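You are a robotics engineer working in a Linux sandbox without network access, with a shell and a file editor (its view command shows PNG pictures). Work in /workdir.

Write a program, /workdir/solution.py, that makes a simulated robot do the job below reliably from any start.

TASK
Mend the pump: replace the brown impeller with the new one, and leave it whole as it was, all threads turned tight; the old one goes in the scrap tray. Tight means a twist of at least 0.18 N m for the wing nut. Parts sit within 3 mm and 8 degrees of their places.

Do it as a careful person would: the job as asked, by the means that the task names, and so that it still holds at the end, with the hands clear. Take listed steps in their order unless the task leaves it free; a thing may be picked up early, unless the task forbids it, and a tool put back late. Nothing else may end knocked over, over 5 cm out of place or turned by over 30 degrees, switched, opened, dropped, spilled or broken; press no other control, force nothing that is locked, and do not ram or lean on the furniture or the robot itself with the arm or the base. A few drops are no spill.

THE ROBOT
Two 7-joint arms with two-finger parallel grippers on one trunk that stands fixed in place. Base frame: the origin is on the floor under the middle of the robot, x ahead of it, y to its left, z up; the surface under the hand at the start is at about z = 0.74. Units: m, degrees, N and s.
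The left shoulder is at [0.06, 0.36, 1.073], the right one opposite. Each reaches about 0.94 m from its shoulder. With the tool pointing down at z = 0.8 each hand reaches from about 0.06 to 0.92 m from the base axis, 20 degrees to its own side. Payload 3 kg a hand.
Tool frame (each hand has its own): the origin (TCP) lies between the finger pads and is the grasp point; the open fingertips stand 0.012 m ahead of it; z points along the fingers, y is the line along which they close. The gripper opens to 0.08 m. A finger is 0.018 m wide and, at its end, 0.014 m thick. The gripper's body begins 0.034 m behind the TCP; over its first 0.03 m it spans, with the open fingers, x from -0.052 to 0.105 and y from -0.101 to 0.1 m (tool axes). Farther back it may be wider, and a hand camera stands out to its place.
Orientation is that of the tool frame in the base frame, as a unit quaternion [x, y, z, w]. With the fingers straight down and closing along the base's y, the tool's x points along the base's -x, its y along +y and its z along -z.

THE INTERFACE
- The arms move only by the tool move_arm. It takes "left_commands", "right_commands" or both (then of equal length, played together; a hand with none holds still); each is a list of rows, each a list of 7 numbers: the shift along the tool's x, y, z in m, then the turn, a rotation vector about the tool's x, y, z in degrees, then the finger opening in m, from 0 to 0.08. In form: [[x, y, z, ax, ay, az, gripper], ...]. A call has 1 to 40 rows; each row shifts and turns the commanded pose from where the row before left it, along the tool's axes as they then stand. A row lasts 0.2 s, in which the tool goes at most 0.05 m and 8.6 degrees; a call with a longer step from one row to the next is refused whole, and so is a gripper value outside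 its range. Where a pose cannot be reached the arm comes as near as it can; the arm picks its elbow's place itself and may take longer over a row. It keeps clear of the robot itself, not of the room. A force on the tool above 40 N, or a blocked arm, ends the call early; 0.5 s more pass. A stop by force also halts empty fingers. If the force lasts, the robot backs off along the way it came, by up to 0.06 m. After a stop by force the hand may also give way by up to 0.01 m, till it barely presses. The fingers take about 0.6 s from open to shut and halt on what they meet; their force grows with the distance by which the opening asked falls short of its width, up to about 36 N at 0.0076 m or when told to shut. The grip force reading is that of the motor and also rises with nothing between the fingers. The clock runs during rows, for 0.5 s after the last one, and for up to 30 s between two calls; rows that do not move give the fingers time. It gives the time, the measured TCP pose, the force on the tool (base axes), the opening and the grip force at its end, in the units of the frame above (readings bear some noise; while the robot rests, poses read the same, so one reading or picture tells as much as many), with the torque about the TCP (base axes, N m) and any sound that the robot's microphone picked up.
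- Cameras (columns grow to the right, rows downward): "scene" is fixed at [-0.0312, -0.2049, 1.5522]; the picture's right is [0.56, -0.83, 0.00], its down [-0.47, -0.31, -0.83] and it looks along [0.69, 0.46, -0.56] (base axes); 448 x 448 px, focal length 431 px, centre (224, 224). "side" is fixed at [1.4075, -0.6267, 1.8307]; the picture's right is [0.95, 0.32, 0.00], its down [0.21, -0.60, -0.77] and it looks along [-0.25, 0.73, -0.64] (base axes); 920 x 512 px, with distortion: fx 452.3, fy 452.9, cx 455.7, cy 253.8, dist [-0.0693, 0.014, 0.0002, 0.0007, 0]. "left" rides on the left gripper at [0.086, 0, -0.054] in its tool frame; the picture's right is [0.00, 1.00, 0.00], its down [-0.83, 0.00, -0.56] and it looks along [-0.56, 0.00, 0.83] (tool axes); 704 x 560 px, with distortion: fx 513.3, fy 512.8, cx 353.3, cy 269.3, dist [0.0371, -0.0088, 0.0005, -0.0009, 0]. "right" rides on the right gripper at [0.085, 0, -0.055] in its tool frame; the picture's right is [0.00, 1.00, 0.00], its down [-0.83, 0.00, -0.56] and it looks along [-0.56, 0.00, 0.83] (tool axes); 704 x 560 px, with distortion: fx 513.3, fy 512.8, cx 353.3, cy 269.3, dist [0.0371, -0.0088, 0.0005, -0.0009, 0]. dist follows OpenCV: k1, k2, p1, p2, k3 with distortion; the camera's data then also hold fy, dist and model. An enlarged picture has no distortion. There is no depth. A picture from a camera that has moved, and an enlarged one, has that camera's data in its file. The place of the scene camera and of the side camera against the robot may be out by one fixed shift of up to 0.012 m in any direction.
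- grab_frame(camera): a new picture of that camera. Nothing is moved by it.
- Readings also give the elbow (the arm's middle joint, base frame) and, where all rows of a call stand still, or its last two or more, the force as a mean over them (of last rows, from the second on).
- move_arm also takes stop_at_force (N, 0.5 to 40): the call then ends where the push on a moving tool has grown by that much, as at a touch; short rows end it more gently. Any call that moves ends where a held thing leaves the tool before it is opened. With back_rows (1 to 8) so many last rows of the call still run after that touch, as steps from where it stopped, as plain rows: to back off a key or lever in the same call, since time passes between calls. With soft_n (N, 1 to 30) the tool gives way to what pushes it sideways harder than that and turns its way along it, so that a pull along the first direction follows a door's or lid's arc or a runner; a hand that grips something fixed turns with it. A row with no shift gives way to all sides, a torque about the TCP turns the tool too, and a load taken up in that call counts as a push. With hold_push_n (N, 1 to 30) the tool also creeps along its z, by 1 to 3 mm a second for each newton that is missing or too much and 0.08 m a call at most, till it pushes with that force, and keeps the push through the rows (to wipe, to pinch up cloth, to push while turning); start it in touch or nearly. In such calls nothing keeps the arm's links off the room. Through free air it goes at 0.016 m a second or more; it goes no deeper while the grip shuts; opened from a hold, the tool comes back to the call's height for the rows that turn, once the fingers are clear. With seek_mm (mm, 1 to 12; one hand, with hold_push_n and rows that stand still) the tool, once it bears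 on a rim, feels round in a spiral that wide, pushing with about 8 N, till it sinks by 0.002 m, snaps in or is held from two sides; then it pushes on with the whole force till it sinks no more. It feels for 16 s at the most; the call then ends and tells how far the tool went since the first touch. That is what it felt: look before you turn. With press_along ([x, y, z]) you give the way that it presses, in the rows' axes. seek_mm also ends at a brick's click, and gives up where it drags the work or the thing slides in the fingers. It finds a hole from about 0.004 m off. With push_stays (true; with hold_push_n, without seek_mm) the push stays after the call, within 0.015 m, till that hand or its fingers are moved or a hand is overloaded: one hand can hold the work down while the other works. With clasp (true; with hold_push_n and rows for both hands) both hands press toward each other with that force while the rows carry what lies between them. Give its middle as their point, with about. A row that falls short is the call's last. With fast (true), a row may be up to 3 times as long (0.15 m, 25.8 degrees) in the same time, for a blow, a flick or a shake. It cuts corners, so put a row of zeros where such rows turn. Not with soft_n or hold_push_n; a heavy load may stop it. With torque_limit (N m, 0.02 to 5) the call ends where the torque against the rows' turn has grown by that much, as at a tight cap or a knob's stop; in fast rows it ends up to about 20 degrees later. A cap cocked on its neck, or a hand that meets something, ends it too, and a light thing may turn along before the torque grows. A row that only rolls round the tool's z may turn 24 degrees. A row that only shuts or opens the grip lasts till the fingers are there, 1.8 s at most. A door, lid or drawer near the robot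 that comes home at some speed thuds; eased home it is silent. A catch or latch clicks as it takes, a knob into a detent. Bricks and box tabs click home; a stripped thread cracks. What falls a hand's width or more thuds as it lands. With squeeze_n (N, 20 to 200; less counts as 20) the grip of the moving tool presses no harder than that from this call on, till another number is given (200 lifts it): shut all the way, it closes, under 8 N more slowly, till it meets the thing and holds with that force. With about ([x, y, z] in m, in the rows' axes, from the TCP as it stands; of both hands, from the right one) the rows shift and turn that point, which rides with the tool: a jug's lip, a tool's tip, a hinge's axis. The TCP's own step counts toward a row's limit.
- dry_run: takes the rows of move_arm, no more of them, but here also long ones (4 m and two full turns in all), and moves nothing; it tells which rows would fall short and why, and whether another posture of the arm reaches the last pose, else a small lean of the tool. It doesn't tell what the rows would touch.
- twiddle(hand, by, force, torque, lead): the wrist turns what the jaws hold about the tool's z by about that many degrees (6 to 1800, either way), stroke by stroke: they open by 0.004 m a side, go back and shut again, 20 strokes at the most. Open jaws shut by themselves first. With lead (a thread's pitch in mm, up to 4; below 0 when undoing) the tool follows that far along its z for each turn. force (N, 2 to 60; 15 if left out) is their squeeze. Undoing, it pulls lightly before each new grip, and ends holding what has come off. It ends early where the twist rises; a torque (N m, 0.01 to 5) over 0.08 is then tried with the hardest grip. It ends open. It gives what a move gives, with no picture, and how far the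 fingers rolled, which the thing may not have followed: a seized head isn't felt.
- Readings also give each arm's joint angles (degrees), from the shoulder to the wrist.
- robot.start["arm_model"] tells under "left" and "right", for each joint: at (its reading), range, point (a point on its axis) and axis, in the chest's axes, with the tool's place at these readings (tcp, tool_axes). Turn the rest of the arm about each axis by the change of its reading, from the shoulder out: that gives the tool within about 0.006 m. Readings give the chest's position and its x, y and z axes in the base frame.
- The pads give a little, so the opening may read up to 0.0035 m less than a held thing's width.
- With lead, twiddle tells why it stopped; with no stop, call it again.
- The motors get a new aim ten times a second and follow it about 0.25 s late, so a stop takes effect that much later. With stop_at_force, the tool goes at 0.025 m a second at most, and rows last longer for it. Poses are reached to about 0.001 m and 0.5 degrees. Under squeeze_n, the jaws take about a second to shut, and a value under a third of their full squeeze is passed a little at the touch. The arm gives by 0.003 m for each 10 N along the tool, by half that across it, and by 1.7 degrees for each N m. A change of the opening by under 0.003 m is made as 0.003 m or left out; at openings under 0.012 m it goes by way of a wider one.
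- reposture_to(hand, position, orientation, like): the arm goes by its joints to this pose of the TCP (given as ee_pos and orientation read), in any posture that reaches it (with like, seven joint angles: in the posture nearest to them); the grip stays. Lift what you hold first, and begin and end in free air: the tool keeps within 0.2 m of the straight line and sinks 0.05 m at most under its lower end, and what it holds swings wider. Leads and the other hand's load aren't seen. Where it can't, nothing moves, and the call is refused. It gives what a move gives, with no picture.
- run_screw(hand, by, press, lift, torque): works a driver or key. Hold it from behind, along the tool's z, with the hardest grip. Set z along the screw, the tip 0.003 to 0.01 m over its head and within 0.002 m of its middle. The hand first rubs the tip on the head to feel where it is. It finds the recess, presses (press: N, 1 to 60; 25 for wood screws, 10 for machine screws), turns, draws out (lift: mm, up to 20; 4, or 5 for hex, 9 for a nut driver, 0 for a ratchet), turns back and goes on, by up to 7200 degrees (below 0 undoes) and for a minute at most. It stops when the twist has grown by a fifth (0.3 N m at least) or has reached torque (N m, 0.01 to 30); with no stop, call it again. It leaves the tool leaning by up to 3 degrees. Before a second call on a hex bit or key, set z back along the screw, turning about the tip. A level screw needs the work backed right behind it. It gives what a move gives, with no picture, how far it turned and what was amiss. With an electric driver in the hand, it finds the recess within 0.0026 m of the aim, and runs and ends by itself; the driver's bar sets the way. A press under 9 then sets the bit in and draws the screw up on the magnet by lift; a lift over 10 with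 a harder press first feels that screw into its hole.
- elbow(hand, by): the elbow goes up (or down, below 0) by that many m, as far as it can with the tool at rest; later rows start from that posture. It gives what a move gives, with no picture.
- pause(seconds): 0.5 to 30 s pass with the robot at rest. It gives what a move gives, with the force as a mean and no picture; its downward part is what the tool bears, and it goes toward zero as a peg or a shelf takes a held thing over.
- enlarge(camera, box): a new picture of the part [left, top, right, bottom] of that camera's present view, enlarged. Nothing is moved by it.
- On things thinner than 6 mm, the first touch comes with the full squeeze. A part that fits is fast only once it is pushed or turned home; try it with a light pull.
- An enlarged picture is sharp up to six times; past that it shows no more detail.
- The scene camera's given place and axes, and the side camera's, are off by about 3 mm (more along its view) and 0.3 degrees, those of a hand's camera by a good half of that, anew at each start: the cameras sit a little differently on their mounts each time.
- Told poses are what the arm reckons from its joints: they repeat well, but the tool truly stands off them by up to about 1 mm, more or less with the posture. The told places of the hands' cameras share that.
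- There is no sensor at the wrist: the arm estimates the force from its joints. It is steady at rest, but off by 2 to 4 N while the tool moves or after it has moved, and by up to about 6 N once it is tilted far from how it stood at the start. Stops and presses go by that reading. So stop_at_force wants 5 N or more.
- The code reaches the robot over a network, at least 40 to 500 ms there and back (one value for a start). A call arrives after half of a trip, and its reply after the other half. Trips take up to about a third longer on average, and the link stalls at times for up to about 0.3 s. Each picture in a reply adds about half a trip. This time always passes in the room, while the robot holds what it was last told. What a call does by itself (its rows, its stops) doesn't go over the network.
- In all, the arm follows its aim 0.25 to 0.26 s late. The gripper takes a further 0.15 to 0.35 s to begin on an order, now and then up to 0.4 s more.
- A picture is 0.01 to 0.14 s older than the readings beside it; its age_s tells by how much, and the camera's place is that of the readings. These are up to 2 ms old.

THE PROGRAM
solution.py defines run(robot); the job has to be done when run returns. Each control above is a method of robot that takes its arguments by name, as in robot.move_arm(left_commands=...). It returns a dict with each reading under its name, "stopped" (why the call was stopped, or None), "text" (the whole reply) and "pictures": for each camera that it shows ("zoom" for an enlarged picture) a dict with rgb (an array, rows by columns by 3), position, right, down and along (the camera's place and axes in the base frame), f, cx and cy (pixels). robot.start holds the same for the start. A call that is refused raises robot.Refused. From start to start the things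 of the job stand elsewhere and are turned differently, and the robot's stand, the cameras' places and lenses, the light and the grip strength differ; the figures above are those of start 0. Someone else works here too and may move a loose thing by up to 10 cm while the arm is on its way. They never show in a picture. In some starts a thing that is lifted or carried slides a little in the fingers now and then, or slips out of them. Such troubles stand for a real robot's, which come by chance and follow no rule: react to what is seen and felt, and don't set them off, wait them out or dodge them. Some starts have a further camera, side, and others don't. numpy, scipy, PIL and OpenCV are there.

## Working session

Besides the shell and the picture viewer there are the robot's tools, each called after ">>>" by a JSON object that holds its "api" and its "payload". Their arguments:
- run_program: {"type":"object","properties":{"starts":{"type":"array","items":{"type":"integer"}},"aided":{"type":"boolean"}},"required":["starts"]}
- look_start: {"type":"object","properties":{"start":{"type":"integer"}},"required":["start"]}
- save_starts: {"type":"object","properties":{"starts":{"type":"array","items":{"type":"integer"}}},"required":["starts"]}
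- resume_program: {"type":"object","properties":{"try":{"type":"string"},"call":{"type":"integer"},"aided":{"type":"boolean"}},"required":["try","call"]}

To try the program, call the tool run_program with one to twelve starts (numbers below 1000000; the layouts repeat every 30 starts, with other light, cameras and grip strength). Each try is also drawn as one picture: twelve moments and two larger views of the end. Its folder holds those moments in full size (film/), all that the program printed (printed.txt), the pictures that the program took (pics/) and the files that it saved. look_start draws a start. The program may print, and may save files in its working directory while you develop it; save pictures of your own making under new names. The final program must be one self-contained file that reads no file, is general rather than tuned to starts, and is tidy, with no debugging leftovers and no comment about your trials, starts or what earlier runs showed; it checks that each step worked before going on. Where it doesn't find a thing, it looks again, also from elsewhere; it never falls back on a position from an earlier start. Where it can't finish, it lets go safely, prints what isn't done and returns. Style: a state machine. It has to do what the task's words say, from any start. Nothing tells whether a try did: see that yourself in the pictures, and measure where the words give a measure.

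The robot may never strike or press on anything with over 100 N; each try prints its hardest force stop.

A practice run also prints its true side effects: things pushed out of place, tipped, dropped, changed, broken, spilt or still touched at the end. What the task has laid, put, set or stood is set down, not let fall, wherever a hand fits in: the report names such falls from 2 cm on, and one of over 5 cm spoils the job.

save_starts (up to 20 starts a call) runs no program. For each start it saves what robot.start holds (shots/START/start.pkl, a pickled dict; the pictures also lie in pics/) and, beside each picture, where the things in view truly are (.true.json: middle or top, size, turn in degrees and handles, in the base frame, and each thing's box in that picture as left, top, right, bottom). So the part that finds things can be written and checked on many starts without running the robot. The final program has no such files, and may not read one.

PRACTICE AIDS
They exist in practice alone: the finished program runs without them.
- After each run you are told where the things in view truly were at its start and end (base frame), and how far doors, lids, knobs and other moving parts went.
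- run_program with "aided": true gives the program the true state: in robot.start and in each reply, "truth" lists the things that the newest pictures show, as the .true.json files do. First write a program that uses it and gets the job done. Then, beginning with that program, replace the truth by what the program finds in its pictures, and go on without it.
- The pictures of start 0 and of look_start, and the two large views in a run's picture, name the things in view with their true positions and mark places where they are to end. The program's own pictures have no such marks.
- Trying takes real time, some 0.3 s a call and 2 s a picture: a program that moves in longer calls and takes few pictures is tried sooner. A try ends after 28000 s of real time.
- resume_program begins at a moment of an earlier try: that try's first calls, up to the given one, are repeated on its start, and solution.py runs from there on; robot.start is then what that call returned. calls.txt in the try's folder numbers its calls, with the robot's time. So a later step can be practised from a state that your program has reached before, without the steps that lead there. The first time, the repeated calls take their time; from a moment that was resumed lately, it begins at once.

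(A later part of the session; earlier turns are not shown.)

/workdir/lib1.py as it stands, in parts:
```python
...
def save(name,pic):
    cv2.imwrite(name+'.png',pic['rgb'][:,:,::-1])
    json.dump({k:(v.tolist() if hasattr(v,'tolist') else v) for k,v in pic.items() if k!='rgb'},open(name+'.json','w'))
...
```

View /workdir/runs/044_start21/film.png

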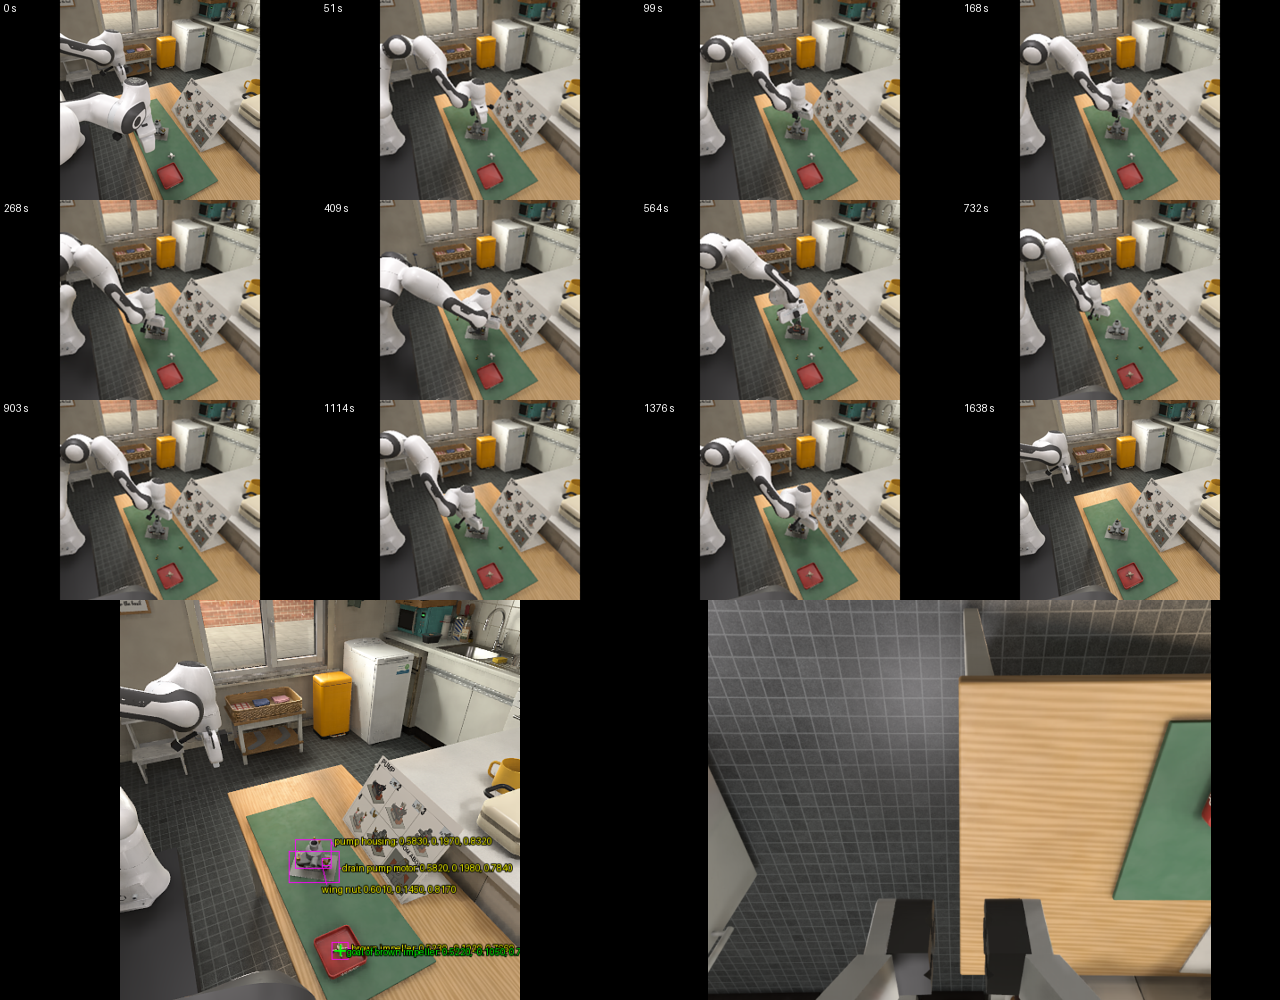

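View /workdir/runs/044_start22/film.png

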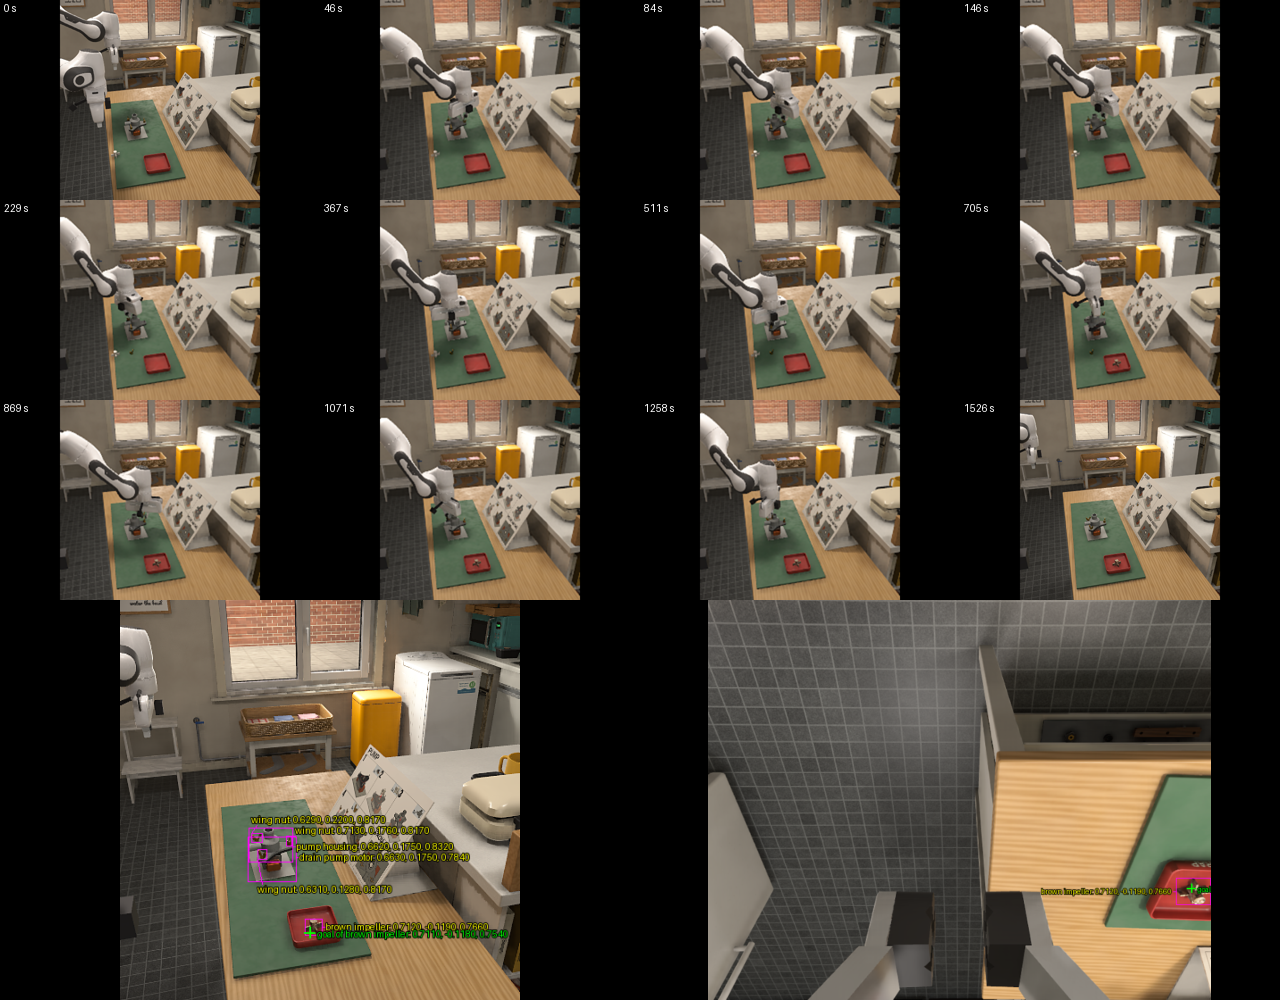

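```bash
cd /workdir; md5sum solution.py; ls runs/044_start22/pics | grep png | sed -n 70,100p | tr '\n' ' '; echo; sed -n 255,420p runs/044_start22/calls.txt | grep -v move_arm | tr '\n' ';'; echo; echo; cat runs/044_start21/printed.txt; awk '{print $4}' runs/044_start21/calls.txt | sort | uniq -c; awk 'NF>4' runs/044_start21/calls.txt | head; cat runs/044_start22/pics/$(ls runs/044_start22/pics | grep json | sed -n 80p)
```

```text
17640d4d1c8dee5cf1c59128b2601ae0  solution.py
301_zoom.png 306_left.png 316_left.png 321_left.png 322_zoom.png 340_left.png 341_zoom.png 344_left.png 349_left.png 351_left.png 353_zoom.png 362_zoom.png 364_left.png 366_left.png 367_zoom.png 376_left.png 377_zoom.png 386_left.png 387_zoom.png 389_left.png 391_left.png 397_left.png 399_left.png 401_left.png 411_left.png 413_left.png 415_zoom.png 421_zoom.png 423_left.png 425_zoom.png 436_left.png 
256 525.2 s grab_frame;257 525.8 s enlarge;262 536.9 s grab_frame;271 554.3 s grab_frame;276 564.9 s grab_frame;277 565.5 s enlarge;293 607.4 s grab_frame;294 608.0 s enlarge;297 613.0 s grab_frame;302 623.0 s grab_frame;304 626.8 s grab_frame;306 629.0 s enlarge;314 641.6 s enlarge;316 645.4 s grab_frame;318 647.7 s grab_frame;319 648.3 s enlarge;328 663.9 s grab_frame;329 664.5 s enlarge;337 679.0 s grab_frame;338 679.7 s enlarge;340 683.7 s grab_frame;342 686.0 s grab_frame;348 695.5 s grab_frame;350 699.4 s grab_frame;352 701.6 s grab_frame;361 718.0 s grab_frame;363 722.4 s grab_frame;365 724.6 s enlarge;371 734.2 s enlarge;373 738.8 s grab_frame;375 741.1 s enlarge;385 761.3 s grab_frame;386 761.9 s enlarge;388 765.1 s grab_frame;392 773.3 s grab_frame;396 782.2 s grab_frame;400 791.5 s grab_frame;404 800.5 s grab_frame;408 809.4 s grab_frame;412 818.3 s grab_frame;416 827.3 s grab_frame;420 836.0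 s grab_frame;

The twist on wing nut 1 is 0.31 N m.
The twist on wing nut 2 is 0.34 N m.
The twist on wing nut 3 is 0.34 N m.
The pump is mended.
      7 elbow
     32 enlarge
    143 grab_frame
    646 move_arm
{"position": [0.4641, 0.0501, 0.8598], "right": [0.6083, 0.7938, -0.0022], "down": [0.6571, -0.502, 0.5623], "along": [0.4453, -0.3436, -0.8268], "f": 1049.0, "cx": 350.1, "cy": 177.7, "age_s": 0.096}
```

```bash
cd /workdir && python3 - <<'EOF'
from PIL import Image, ImageDraw
def mont(files,out,cols,w=400):
    ims=[Image.open(f).convert('RGB') for f in files]; h=int(w*0.8)
    M=Image.new('RGB',(cols*w,-(-len(ims)//cols)*h))
    for i,(im,f) in enumerate(zip(ims,files)):
        im=im.resize((w,h)); ImageDraw.Draw(im).text((4,4),f.split('/')[-1],fill=(255,255,0)); M.paste(im,(i%cols*w,i//cols*h))
    M.save(out)
d='runs/044_start22/pics/'
mont([d+n for n in ['322_zoom.png','353_zoom.png','367_zoom.png','377_zoom.png','387_zoom.png','399_left.png']],'tmp/m.png',3)
EOF
sed -n 270,400p runs/044_start21/calls.txt | tr '\n' ';'
```

```text
270 558.2 s move_arm;271 558.6 s grab_frame;272 559.2 s enlarge;273 562.2 s move_arm;274 563.9 s move_arm;275 565.3 s move_arm;276 566.8 s move_arm;277 568.2 s move_arm;278 570.3 s move_arm;279 572.1 s move_arm;280 577.4 s move_arm;281 579.3 s move_arm;282 583.0 s move_arm;283 586.3 s move_arm;284 591.9 s move_arm;285 593.2 s move_arm;286 594.5 s move_arm;287 595.5 s move_arm;288 601.0 s move_arm;289 603.9 s move_arm;290 604.2 s grab_frame;291 604.8 s enlarge;292 608.0 s move_arm;293 608.3 s grab_frame;294 610.2 s move_arm;295 612.8 s move_arm;296 615.1 s move_arm;297 618.6 s move_arm;298 618.9 s grab_frame;299 622.6 s move_arm;300 622.9 s grab_frame;301 624.8 s move_arm;302 625.2 s enlarge;303 626.9 s move_arm;304 628.3 s move_arm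;305 629.8 s move_arm;306 631.3 s move_arm;307 633.4 s move_arm;308 635.2 s move_arm;309 637.1 s move_arm;310 637.5 s enlarge;311 641.5 s move_arm;312 641.8 s grab_frame;313 643.8 s move_arm;314 644.1 s grab_frame;315 644.7 s enlarge;316 646.7 s move_arm;317 648.1 s move_arm;318 649.6 s move_arm;319 651.0 s move_arm;320 653.1 s move_arm;321 655.1 s move_arm;322 657.8 s move_arm;323 660.5 s move_arm;324 660.8 s grab_frame;325 661.4 s enlarge;326 663.4 s move_arm;327 664.9 s move_arm;328 666.3 s move_arm;329 667.8 s move_arm;330 672.3 s move_arm;331 673.8 s move_arm;332 675.5 s move_arm;333 675.8 s grab_frame;334 676.4 s enlarge;335 680.3 s move_arm;336 680.7 s grab_frame;337 682.6 s move_arm;338 683.0 s grab_frame;339 684.7 s move_arm;340 686.2 s move_arm;341 687.7 s move_arm;342 689.1 s move_arm;343 691.2 s move_arm;344 693.1 s move_arm;345 695.0 s move_arm;346 695.3 s grab_frame;347 697.4 s move_arm;348 699.5 s elbow;349 702.1 s move_arm;350 702.5 s grab_frame;351 704.4 s move_arm;352 704.8 s grab_frame;353 706.7 s move_arm;354 708.1 s move_arm;355 709.6 s move_arm;356 711.0 s move_arm;357 713.1 s move_arm;358 715.9 s move_arm;359 718.2 s move_arm;360 721.3 s move_arm;361 721.7 s grab_frame;362 726.3 s move_arm;363 726.6 s grab_frame;364 728.5 s move_arm;365 728.9 s enlarge;366 730.6 s move_arm;367 732.0 s move_arm;368 734.2 s move_arm;369 735.9 s move_arm;370 737.7 s move_arm;371 738.0 s enlarge;372 742.3 s move_arm;373 742.7 s grab_frame;374 744.7 s move_arm;375 745.0 s enlarge;376 746.9 s move_arm;377 748.4 s move_arm;378 749.9 s move_arm;379 751.4 s move_arm;380 753.5 s move_arm;381 755.3 s move_arm;382 760.6 s move_arm;383 763.2 s move_arm;384 766.4 s move_arm;385 766.8 s grab_frame;386 767.4 s enlarge;387 769.9 s move_arm;388 770.3 s grab_frame;389 772.0 s move_arm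;390 773.8 s move_arm;391 775.3 s move_arm;392 778.4 s move_arm;393 780.4 s move_arm;394 783.3 s move_arm;395 783.6 s grab_frame;396 784.3 s enlarge;397 787.1 s move_arm;398 787.4 s grab_frame;399 789.5 s move_arm;400 792.2 s move_arm;
```

View /workdir/tmp/m.png

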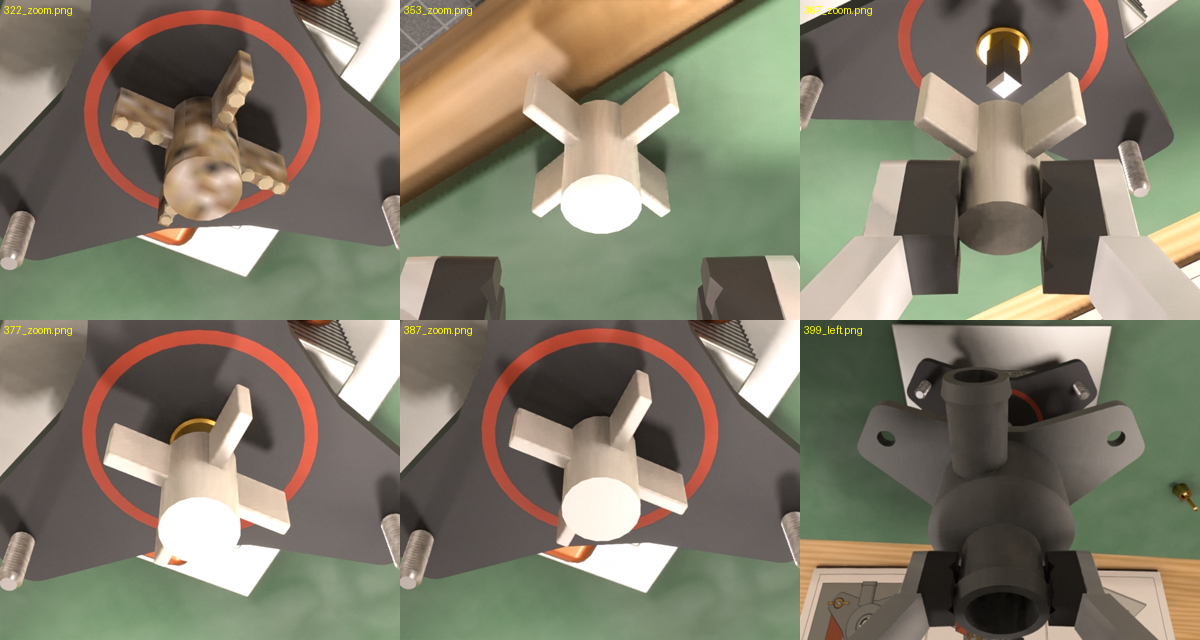

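```bash
cd /workdir && cp solution.py tmp/final_044.py && cat > solution.py <<'EOF'
def run(robot):
    print(robot.start.get('stopped'))
    print(robot.start.get('text'))
EOF
```

```text
(no output)
```

>>> {"api": "resume_program", "payload": {"try": "044_start21", "call": 330}}

```text
start 21: the program ran to its end; ended at 673 s after 0 calls; force stops 1, the hardest at 40 N; side effects: pump impeller is still touched; picture: runs/045_start21/film.png
truly, at the start (base frame, m): drain pump motor middle [0.582, 0.197, 0.784], turned -34.0 degrees; impeller middle [0.583, -0.004, 0.762], turned 162.0 degrees; pump housing middle [0.581, 0.197, 0.832], turned -34.0 degrees; wing nut middle [0.61, 0.239, 0.817], turned -34.0 degrees; wing nut middle [0.526, 0.196, 0.817], turned -34.0 degrees; wing nut middle [0.602, 0.145, 0.817], turned -34.0 degrees; scrap tray top [0.522, -0.105, 0.754], turned 0.0 degrees; scrap tray middle [0.522, -0.105, 0.761], turned 0.0 degrees; green parts board middle [0.588, 0.159, 0.745], turned -89.0 degrees
truly, at the end (base frame, m): drain pump motor middle [0.582, 0.198, 0.784], turned -32.0 degrees; impeller middle [0.58, 0.195, 0.816], turned -123.0 degrees; pump housing middle [0.632, 0.383, 0.78], turned -44.0 degrees; wing nut middle [0.499, 0.37, 0.76], turned 46.0 degrees; wing nut middle [0.501, 0.021, 0.76], turned -142.0 degrees; wing nut middle [0.662, 0.021, 0.76], turned 166.0 degrees; brown impeller middle [0.523, -0.103, 0.766], turned -104.0 degrees; scrap tray top [0.522, -0.105, 0.754], turned 0.0 degrees; green parts board middle [0.588, 0.159, 0.745], turned -89.0 degrees; drain pump leaflet middle [0.868, 0.159, 0.873], turned -93.0 degrees; scrap tray middle [0.522, -0.105, 0.761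], turned 0.0 degrees
stopped in row 18 (left hand): the force on the tool changed by as much as was asked; the commanded pose now lies on the row's line, as far along as the tool got
time: 672.3
left_ee_pos: [0.5808, 0.1952, 0.8414]
left_orientation: [0.519, 0.855, 0.0, 0.001]
left_contact_force: [0.1, 1.0, 3.2]
left_wrist_torque: [-0.09, -0.08, 0.05]
left_width: 0.0
left_grasp_force: 30.3
left_joint angles: [40.4, 23.2, -21.9, 127.7, 16.3, 31.6, -56.3]
left_elbow: [0.2279, 0.2568, 1.333]
right_ee_pos: [0.3599, -0.4675, 1.0805]
right_orientation: [0.002, 1.0, -0.001, 0.002]
right_contact_force: [0.4, 0.3, 1.9]
right_wrist_torque: [0.05, -0.05, 0.0]
right_width: 0.0137
right_grasp_force: 0.1
right_joint angles: [-5.2, -44.3, -13.0, 155.8, -9.8, 67.8, -10.7]
right_elbow: [-0.1039, -0.3639, 1.355]
left joints allow a turn about the tool's z of: [200.0, -200.0]
chest position: [-0.0001, 0.0002, 1.0731]
chest axes: [[1.0, 0.0, 0.0001], [0.0, 1.0, -0.0001], [-0.0001, 0.0001, 1.0]]
stops so far: 1, the hardest at 40 N
stopped in row 18 (left hand): the force on the tool changed by as much as was asked; the commanded pose now lies on the row's line, as far along as the tool got
```

```bash
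cd /workdir && cp tmp/final_044.py solution.py && md5sum solution.py
```

```text
17640d4d1c8dee5cf1c59128b2601ae0  solution.py
```

>>> {"api": "run_program", "payload": {"starts": [24,25,26,27,28,29]}}

```text
start 24: the program ran to its end; ended at 1311 s after 806 calls; force stops 0; side effects: none; picture: runs/046_start24/film.png
truly, at the start (base frame, m): drain pump motor middle [0.569, 0.143, 0.784], turned -64.0 degrees; impeller middle [0.617, -0.164, 0.762], turned 12.0 degrees; pump housing middle [0.569, 0.143, 0.832], turned -64.0 degrees; wing nut middle [0.614, 0.165, 0.817], turned -64.0 degrees; wing nut middle [0.52, 0.171, 0.817], turned -64.0 degrees; wing nut middle [0.56, 0.088, 0.817], turned -64.0 degrees; scrap tray top [0.631, -0.263, 0.754], turned -91.0 degrees; scrap tray middle [0.631, -0.263, 0.761], turned -91.0 degrees; green parts board middle [0.594, 0.027, 0.745], turned -91.0 degrees; drain pump leaflet middle [0.881, 0.04, 0.873], turned -90.0 degrees
truly, at the end (base frame, m): drain pump motor middle [0.569, 0.144, 0.784], turned -64.0 degrees; impeller middle [0.566, 0.142, 0.816], turned 26.0 degrees; pump housing middle [0.568, 0.143, 0.832], turned -64.0 degrees; wing nut middle [0.614, 0.165, 0.817], turned -89.0 degrees; wing nut middle [0.52, 0.171, 0.817], turned 33.0 degrees; wing nut middle [0.56, 0.088, 0.817], turned -28.0 degrees; brown impeller middle [0.63, -0.267, 0.766], turned 1.0 degrees; scrap tray top [0.631, -0.264, 0.754], turned -91.0 degrees
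fit_housing: the housing slipped out of the fingers
The twist on wing nut 1 is 0.28 N m.
The twist on wing nut 2 is 0.39 N m.
The twist on wing nut 3 is 0.28 N m.
The pump is mended.

start 25: the program ran to its end; ended at 1624 s after 778 calls; force stops 0; side effects: none; picture: runs/046_start25/film.png
truly, at the start (base frame, m): drain pump motor middle [0.578, 0.066, 0.784], turned -70.0 degrees; impeller middle [0.447, -0.098, 0.762], turned 23.0 degrees; pump housing middle [0.578, 0.066, 0.832], turned -70.0 degrees; wing nut middle [0.625, 0.083, 0.817], turned -70.0 degrees; wing nut middle [0.532, 0.098, 0.817], turned -70.0 degrees; wing nut middle [0.563, 0.012, 0.817], turned -70.0 degrees; scrap tray top [0.541, -0.197, 0.754], turned -86.0 degrees; scrap tray middle [0.541, -0.197, 0.761], turned -86.0 degrees; green parts board middle [0.588, 0.038, 0.745], turned -87.0 degrees; drain pump leaflet middle [0.874, 0.032, 0.873], turned -89.0 degrees
truly, at the end (base frame, m): drain pump motor middle [0.578, 0.066, 0.784], turned -70.0 degrees; impeller middle [0.575, 0.064, 0.816], turned 110.0 degrees; pump housing middle [0.577, 0.065, 0.832], turned -70.0 degrees; wing nut middle [0.625, 0.083, 0.817], turned 91.0 degrees; wing nut middle [0.532, 0.098, 0.817], turned 27.0 degrees; wing nut middle [0.563, 0.012, 0.817], turned 144.0 degrees; brown impeller middle [0.542, -0.197, 0.766], turned -62.0 degrees; scrap tray top [0.541, -0.197, 0.754], turned -86.0 degrees
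fit_new_impeller: the new impeller does not go onto the shaft
The twist on wing nut 1 is 0.30 N m.
The twist on wing nut 2 is 0.27 N m.
The twist on wing nut 3 is 0.28 N m.
The pump is mended.

start 26: the program ran to its end; ended at 798 s after 411 calls; force stops 0; side effects: none; picture: runs/046_start26/film.png
truly, at the start (base frame, m): drain pump motor middle [0.685, 0.119, 0.784], turned -57.0 degrees; impeller middle [0.717, -0.016, 0.762], turned 64.0 degrees; pump housing middle [0.685, 0.118, 0.832], turned -57.0 degrees; wing nut middle [0.727, 0.146, 0.817], turned -57.0 degrees; wing nut middle [0.633, 0.14, 0.817], turned -57.0 degrees; wing nut middle [0.683, 0.063, 0.817], turned -57.0 degrees; scrap tray top [0.772, -0.136, 0.754], turned -89.0 degrees; scrap tray middle [0.772, -0.136, 0.761], turned -89.0 degrees; green parts board middle [0.727, 0.154, 0.745], turned -89.0 degrees
truly, at the end (base frame, m): drain pump motor middle [0.686, 0.119, 0.784], turned -57.0 degrees; impeller middle [0.717, -0.016, 0.762], turned 64.0 degrees; pump housing middle [0.676, 0.127, 0.848], turned -55.0 degrees; wing nut middle [0.63, 0.299, 0.76], turned 39.0 degrees; wing nut middle [0.619, -0.061, 0.76], turned 38.0 degrees; wing nut middle [0.649, 0.369, 0.76], turned -134.0 degrees; scrap tray top [0.772, -0.136, 0.754], turned -89.0 degrees
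take_off_housing: the housing slipped out of the fingers
pull_old_impeller: the left arm cannot get to its place
pull_old_impeller: the pump was not where it had been
pull_old_impeller: the pump was not where it had been
pull_old_impeller: the pump was not where it had been
pull_old_impeller: the pump was not where it had been
pull_old_impeller: the pump was not where it had been
Not done: pull off the brown impeller; lay the brown impeller in the scrap tray; set the new impeller on the shaft; press the new impeller home; put the housing back; put the wing nuts back and turn them tight; put the pump back in its place; check the finished pump.

start 27: the program ran to its end; ended at 1565 s after 852 calls; force stops 0; side effects: none; picture: runs/046_start27/film.png
truly, at the start (base frame, m): drain pump motor middle [0.786, 0.193, 0.784], turned -111.0 degrees; impeller middle [0.761, -0.098, 0.762], turned -161.0 degrees; pump housing middle [0.786, 0.193, 0.832], turned -111.0 degrees; wing nut middle [0.833, 0.175, 0.817], turned -111.0 degrees; wing nut middle [0.772, 0.247, 0.817], turned -111.0 degrees; wing nut middle [0.74, 0.161, 0.817], turned -111.0 degrees; scrap tray top [0.642, -0.138, 0.754], turned -114.0 degrees; scrap tray middle [0.642, -0.138, 0.761], turned -114.0 degrees; green parts board middle [0.747, 0.09, 0.745], turned -91.0 degrees
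truly, at the end (base frame, m): drain pump motor middle [0.787, 0.193, 0.784], turned -111.0 degrees; impeller middle [0.784, 0.194, 0.817], turned -21.0 degrees; pump housing middle [0.788, 0.192, 0.832], turned -111.0 degrees; wing nut middle [0.834, 0.175, 0.817], turned -137.0 degrees; wing nut middle [0.773, 0.247, 0.817], turned -15.0 degrees; wing nut middle [0.741, 0.161, 0.817], turned 98.0 degrees; brown impeller middle [0.644, -0.139, 0.766], turned -110.0 degrees; scrap tray top [0.642, -0.138, 0.754], turned -114.0 degrees
The twist on wing nut 1 is 0.29 N m.
The twist on wing nut 2 is 0.33 N m.
The twist on wing nut 3 is 0.35 N m.
The pump is mended.

start 28: the program ran to its end; ended at 1423 s after 779 calls; force stops 2, the hardest at 40 N; side effects: none; picture: runs/046_start28/film.png
truly, at the start (base frame, m): drain pump motor middle [0.735, 0.186, 0.784], turned -49.0 degrees; impeller middle [0.586, -0.009, 0.762], turned 35.0 degrees; pump housing middle [0.735, 0.186, 0.832], turned -49.0 degrees; wing nut middle [0.773, 0.219, 0.817], turned -49.0 degrees; wing nut middle [0.68, 0.199, 0.817], turned -49.0 degrees; wing nut middle [0.741, 0.13, 0.817], turned -49.0 degrees; scrap tray top [0.731, -0.076, 0.754], turned -90.0 degrees; scrap tray middle [0.731, -0.076, 0.761], turned -90.0 degrees; green parts board middle [0.69, 0.214, 0.745], turned -90.0 degrees
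truly, at the end (base frame, m): drain pump motor middle [0.735, 0.186, 0.784], turned -49.0 degrees; impeller middle [0.732, 0.183, 0.816], turned 131.0 degrees; pump housing middle [0.734, 0.186, 0.832], turned -49.0 degrees; wing nut middle [0.773, 0.219, 0.817], turned -74.0 degrees; wing nut middle [0.68, 0.199, 0.817], turned -132.0 degrees; wing nut middle [0.74, 0.13, 0.817], turned -12.0 degrees; brown impeller middle [0.731, -0.075, 0.766], turned -17.0 degrees; scrap tray top [0.731, -0.076, 0.754], turned -90.0 degrees
The twist on wing nut 1 is 0.29 N m.
The twist on wing nut 2 is 0.33 N m.
The twist on wing nut 3 is 0.29 N m.
The pump is mended.

start 29: the program ran to its end; ended at 1586 s after 812 calls; force stops 0; side effects: none; picture: runs/046_start29/film.png
truly, at the start (base frame, m): drain pump motor middle [0.637, 0.217, 0.784], turned -111.0 degrees; impeller middle [0.617, -0.008, 0.762], turned -110.0 degrees; pump housing middle [0.636, 0.217, 0.832], turned -111.0 degrees; wing nut middle [0.684, 0.199, 0.817], turned -111.0 degrees; wing nut middle [0.623, 0.271, 0.817], turned -111.0 degrees; wing nut middle [0.59, 0.186, 0.817], turned -111.0 degrees; scrap tray top [0.683, -0.105, 0.754], turned -91.0 degrees; scrap tray middle [0.683, -0.105, 0.761], turned -91.0 degrees; green parts board middle [0.649, 0.185, 0.745], turned -91.0 degrees
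truly, at the end (base frame, m): drain pump motor middle [0.637, 0.217, 0.784], turned -111.0 degrees; impeller middle [0.633, 0.218, 0.816], turned -22.0 degrees; pump housing middle [0.636, 0.217, 0.832], turned -111.0 degrees; wing nut middle [0.683, 0.199, 0.817], turned -139.0 degrees; wing nut middle [0.623, 0.271, 0.817], turned -23.0 degrees; wing nut middle [0.59, 0.186, 0.817], turned -75.0 degrees; brown impeller middle [0.682, -0.106, 0.766], turned -125.0 degrees; scrap tray top [0.683, -0.106, 0.754], turned -91.0 degrees
The twist on wing nut 1 is 0.40 N m.
The twist on wing nut 2 is 0.35 N m.
The twist on wing nut 3 is 0.31 N m.
The pump is mended.
```

```bash
cd /workdir; sed -n 255,411p runs/046_start26/calls.txt | tr '\n' ';'; echo; ls runs/046_start26/pics | grep png | tail -60 | tr '\n' ' '
```

```text
255 485.5 s grab_frame;256 491.5 s move_arm;257 493.0 s move_arm;258 494.6 s move_arm;259 496.9 s move_arm;260 497.1 s grab_frame;261 500.0 s move_arm;262 501.6 s move_arm;263 501.8 s grab_frame;264 505.4 s move_arm;265 505.6 s grab_frame;266 509.9 s move_arm;267 510.1 s grab_frame;268 515.2 s move_arm;269 515.4 s grab_frame;270 520.7 s move_arm;271 520.9 s grab_frame;272 524.4 s move_arm;273 524.6 s grab_frame;274 526.2 s elbow;275 528.7 s move_arm;276 529.0 s grab_frame;277 530.8 s elbow;278 533.3 s move_arm;279 533.5 s grab_frame;280 536.6 s move_arm;281 536.9 s grab_frame;282 540.1 s move_arm;283 540.3 s grab_frame;284 543.6 s move_arm;285 543.8 s grab_frame;286 545.5 s elbow;287 548.9 s move_arm;288 551.6 s move_arm;289 551.8 s grab_frame;290 554.9 s move_arm;291 559.3 s move_arm;292 559.5 s grab_frame;293 563.0 s move_arm;294 563.2 s grab_frame;295 566.8 s move_arm;296 567.0 s grab_frame;297 571.3 s move_arm;298 571.5 s grab_frame;299 576.5 s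 move_arm;300 576.8 s grab_frame;301 582.0 s move_arm;302 582.2 s grab_frame;303 585.7 s move_arm;304 585.9 s grab_frame;305 589.0 s move_arm;306 589.2 s grab_frame;307 592.3 s move_arm;308 592.8 s grab_frame;309 595.9 s move_arm;310 596.1 s grab_frame;311 599.4 s move_arm;312 599.6 s grab_frame;313 602.9 s move_arm;314 603.1 s grab_frame;315 604.8 s elbow;316 608.1 s move_arm;317 610.8 s move_arm;318 611.0 s grab_frame;319 614.1 s move_arm;320 618.1 s move_arm;321 618.2 s grab_frame;322 621.2 s move_arm;323 621.4 s grab_frame;324 625.1 s move_arm;325 625.3 s grab_frame;326 629.6 s move_arm;327 629.8 s grab_frame;328 634.9 s move_arm;329 635.1 s grab_frame;330 640.4 s move_arm;331 640.7 s grab_frame;332 644.2 s move_arm;333 644.4 s grab_frame;334 646.3 s elbow;335 648.8 s move_arm;336 649.0 s grab_frame;337 650.9 s elbow;338 653.4 s move_arm;339 653.6 s grab_frame;340 656.7 s move_arm;341 657.0 s grab_frame;342 660.2 s move_arm;343 660.5 s grab_frame;344 663.8 s move_arm;345 664.0 s grab_frame;346 665.7 s elbow;347 669.0 s move_arm;348 671.8 s move_arm;349 672.0 s grab_frame;350 675.1 s move_arm;351 679.0 s move_arm;352 680.6 s move_arm;353 680.8 s grab_frame;354 683.8 s move_arm;355 684.0 s grab_frame;356 687.6 s move_arm;357 687.8 s grab_frame;358 692.1 s move_arm;359 692.3 s grab_frame;360 697.4 s move_arm;361 697.6 s grab_frame;362 699.7 s elbow;363 704.5 s move_arm;364 704.6 s grab_frame;365 708.2 s move_arm;366 708.4 s grab_frame;367 710.0 s elbow;368 712.5 s move_arm;369 712.8 s grab_frame;370 715.9 s move_arm;371 716.1 s grab_frame;372 719.2 s move_arm;373 719.5 s grab_frame;374 722.8 s move_arm;375 723.0 s grab_frame;376 726.2 s move_arm;377 726.5 s grab_frame;378 728.5 s elbow;379 732.0 s move_arm;380 734.7 s move_arm;381 735.0 s grab_frame;382 738.2 s move_arm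;383 742.5 s move_arm;384 742.7 s grab_frame;385 746.3 s move_arm;386 746.5 s grab_frame;387 750.1 s move_arm;388 751.7 s move_arm;389 751.9 s grab_frame;390 756.2 s move_arm;391 756.4 s grab_frame;392 761.5 s move_arm;393 761.7 s grab_frame;394 767.0 s move_arm;395 767.2 s grab_frame;396 770.7 s move_arm;397 770.9 s grab_frame;398 773.9 s move_arm;399 774.1 s grab_frame;400 777.2 s move_arm;401 777.4 s grab_frame;402 780.5 s move_arm;403 780.7 s grab_frame;404 783.9 s move_arm;405 784.2 s grab_frame;406 787.4 s move_arm;407 787.6 s grab_frame;408 791.4 s move_arm;409 794.2 s move_arm;410 794.4 s grab_frame;411 797.6 s move_arm;
313_left.png 315_left.png 319_left.png 322_left.png 324_left.png 326_left.png 328_left.png 332_right.png 336_left.png 338_left.png 340_left.png 342_left.png 344_left.png 346_left.png 348_left.png 351_left.png 353_left.png 355_left.png 357_left.png 359_left.png 363_right.png 366_left.png 369_left.png 371_left.png 373_left.png 375_left.png 377_left.png 379_left.png 382_left.png 385_left.png 388_left.png 390_left.png 392_left.png 396_right.png 400_left.png 402_left.png 404_left.png 407_left.png 409_left.png 412_left.png 414_left.png 417_left.png 419_left.png 421_left.png 423_left.png 425_left.png 430_right.png 433_left.png 435_left.png 438_left.png 440_left.png 442_left.png 444_left.png 447_left.png 449_left.png 451_left.png 453_left.png 455_left.png 457_left.png 460_right.png 
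```

View /workdir/runs/046_start26/film.png

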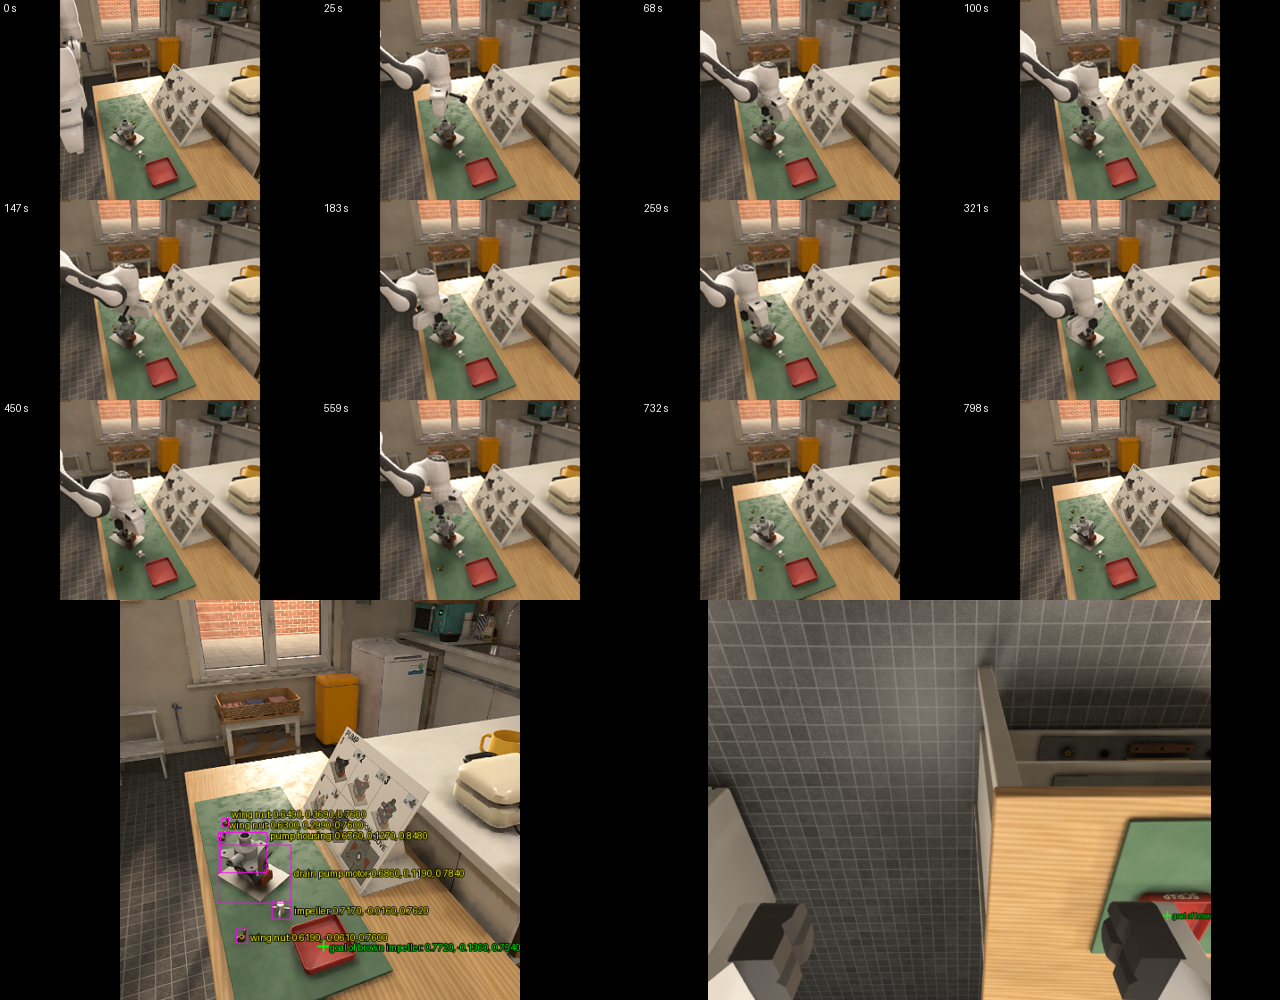

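```bash
cd /workdir && sed -n 215,256p runs/046_start26/calls.txt | tr '\n' ';'; echo; ls runs/046_start26/pics | grep png | tail -84 | head -26| tr '\n' ' '; cat > tmp/mont2.py <<'EOF'
import sys
from PIL import Image, ImageDraw
d,cols,w=sys.argv[1],int(sys.argv[2]),int(sys.argv[3]); h=int(w*0.8)
import glob
files=[f for n in sys.argv[4:] for f in sorted(glob.glob(f'/workdir/runs/{d}/pics/{n}_*.png'))]
M=Image.new('RGB',(cols*w,-(-len(files)//cols)*h))
for i,f in enumerate(files):
    im=Image.open(f).convert('RGB').resize((w,h)); ImageDraw.Draw(im).text((4,4),f.split('/')[-1],fill=(255,255,0)); M.paste(im,(i%cols*w,i//cols*h))
M.save('/workdir/tmp/m.png')
EOF
python3 tmp/mont2.py 046_start26 4 380 $(ls runs/046_start26/pics | grep png | tail -74 | head -16 | cut -c1-3)
```

```text
215 415.6 s move_arm;216 415.8 s grab_frame;217 417.8 s move_arm;218 420.3 s move_arm;219 423.6 s move_arm;220 423.8 s grab_frame;221 425.8 s move_arm;222 428.3 s move_arm;223 431.6 s move_arm;224 431.8 s grab_frame;225 433.8 s move_arm;226 436.3 s move_arm;227 438.1 s move_arm;228 438.3 s grab_frame;229 441.6 s move_arm;230 441.8 s grab_frame;231 443.4 s move_arm;232 445.1 s move_arm;233 446.6 s move_arm;234 448.1 s move_arm;235 449.6 s move_arm;236 450.9 s move_arm;237 455.1 s move_arm;238 455.3 s grab_frame;239 455.7 s enlarge;240 457.3 s move_arm;241 459.8 s move_arm;242 461.9 s move_arm;243 466.5 s move_arm;244 466.7 s grab_frame;245 468.7 s move_arm;246 470.1 s move_arm;247 471.4 s move_arm;248 472.7 s move_arm;249 474.7 s move_arm;250 476.4 s move_arm;251 479.4 s move_arm;252 480.6 s move_arm;253 482.4 s elbow;254 485.3 s move_arm;255 485.5 s grab_frame;256 491.5 s move_arm;
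210_left.png 215_left.png 219_left.png 223_left.png 228_left.png 232_left.png 237_left.png 241_left.png 245_left.png 250_left.png 254_left.png 258_left.png 263_left.png 267_left.png 269_left.png 278_left.png 279_zoom.png 284_left.png 296_left.png 301_left.png 305_left.png 307_left.png 309_left.png 311_left.png 313_left.png 315_left.png 
```

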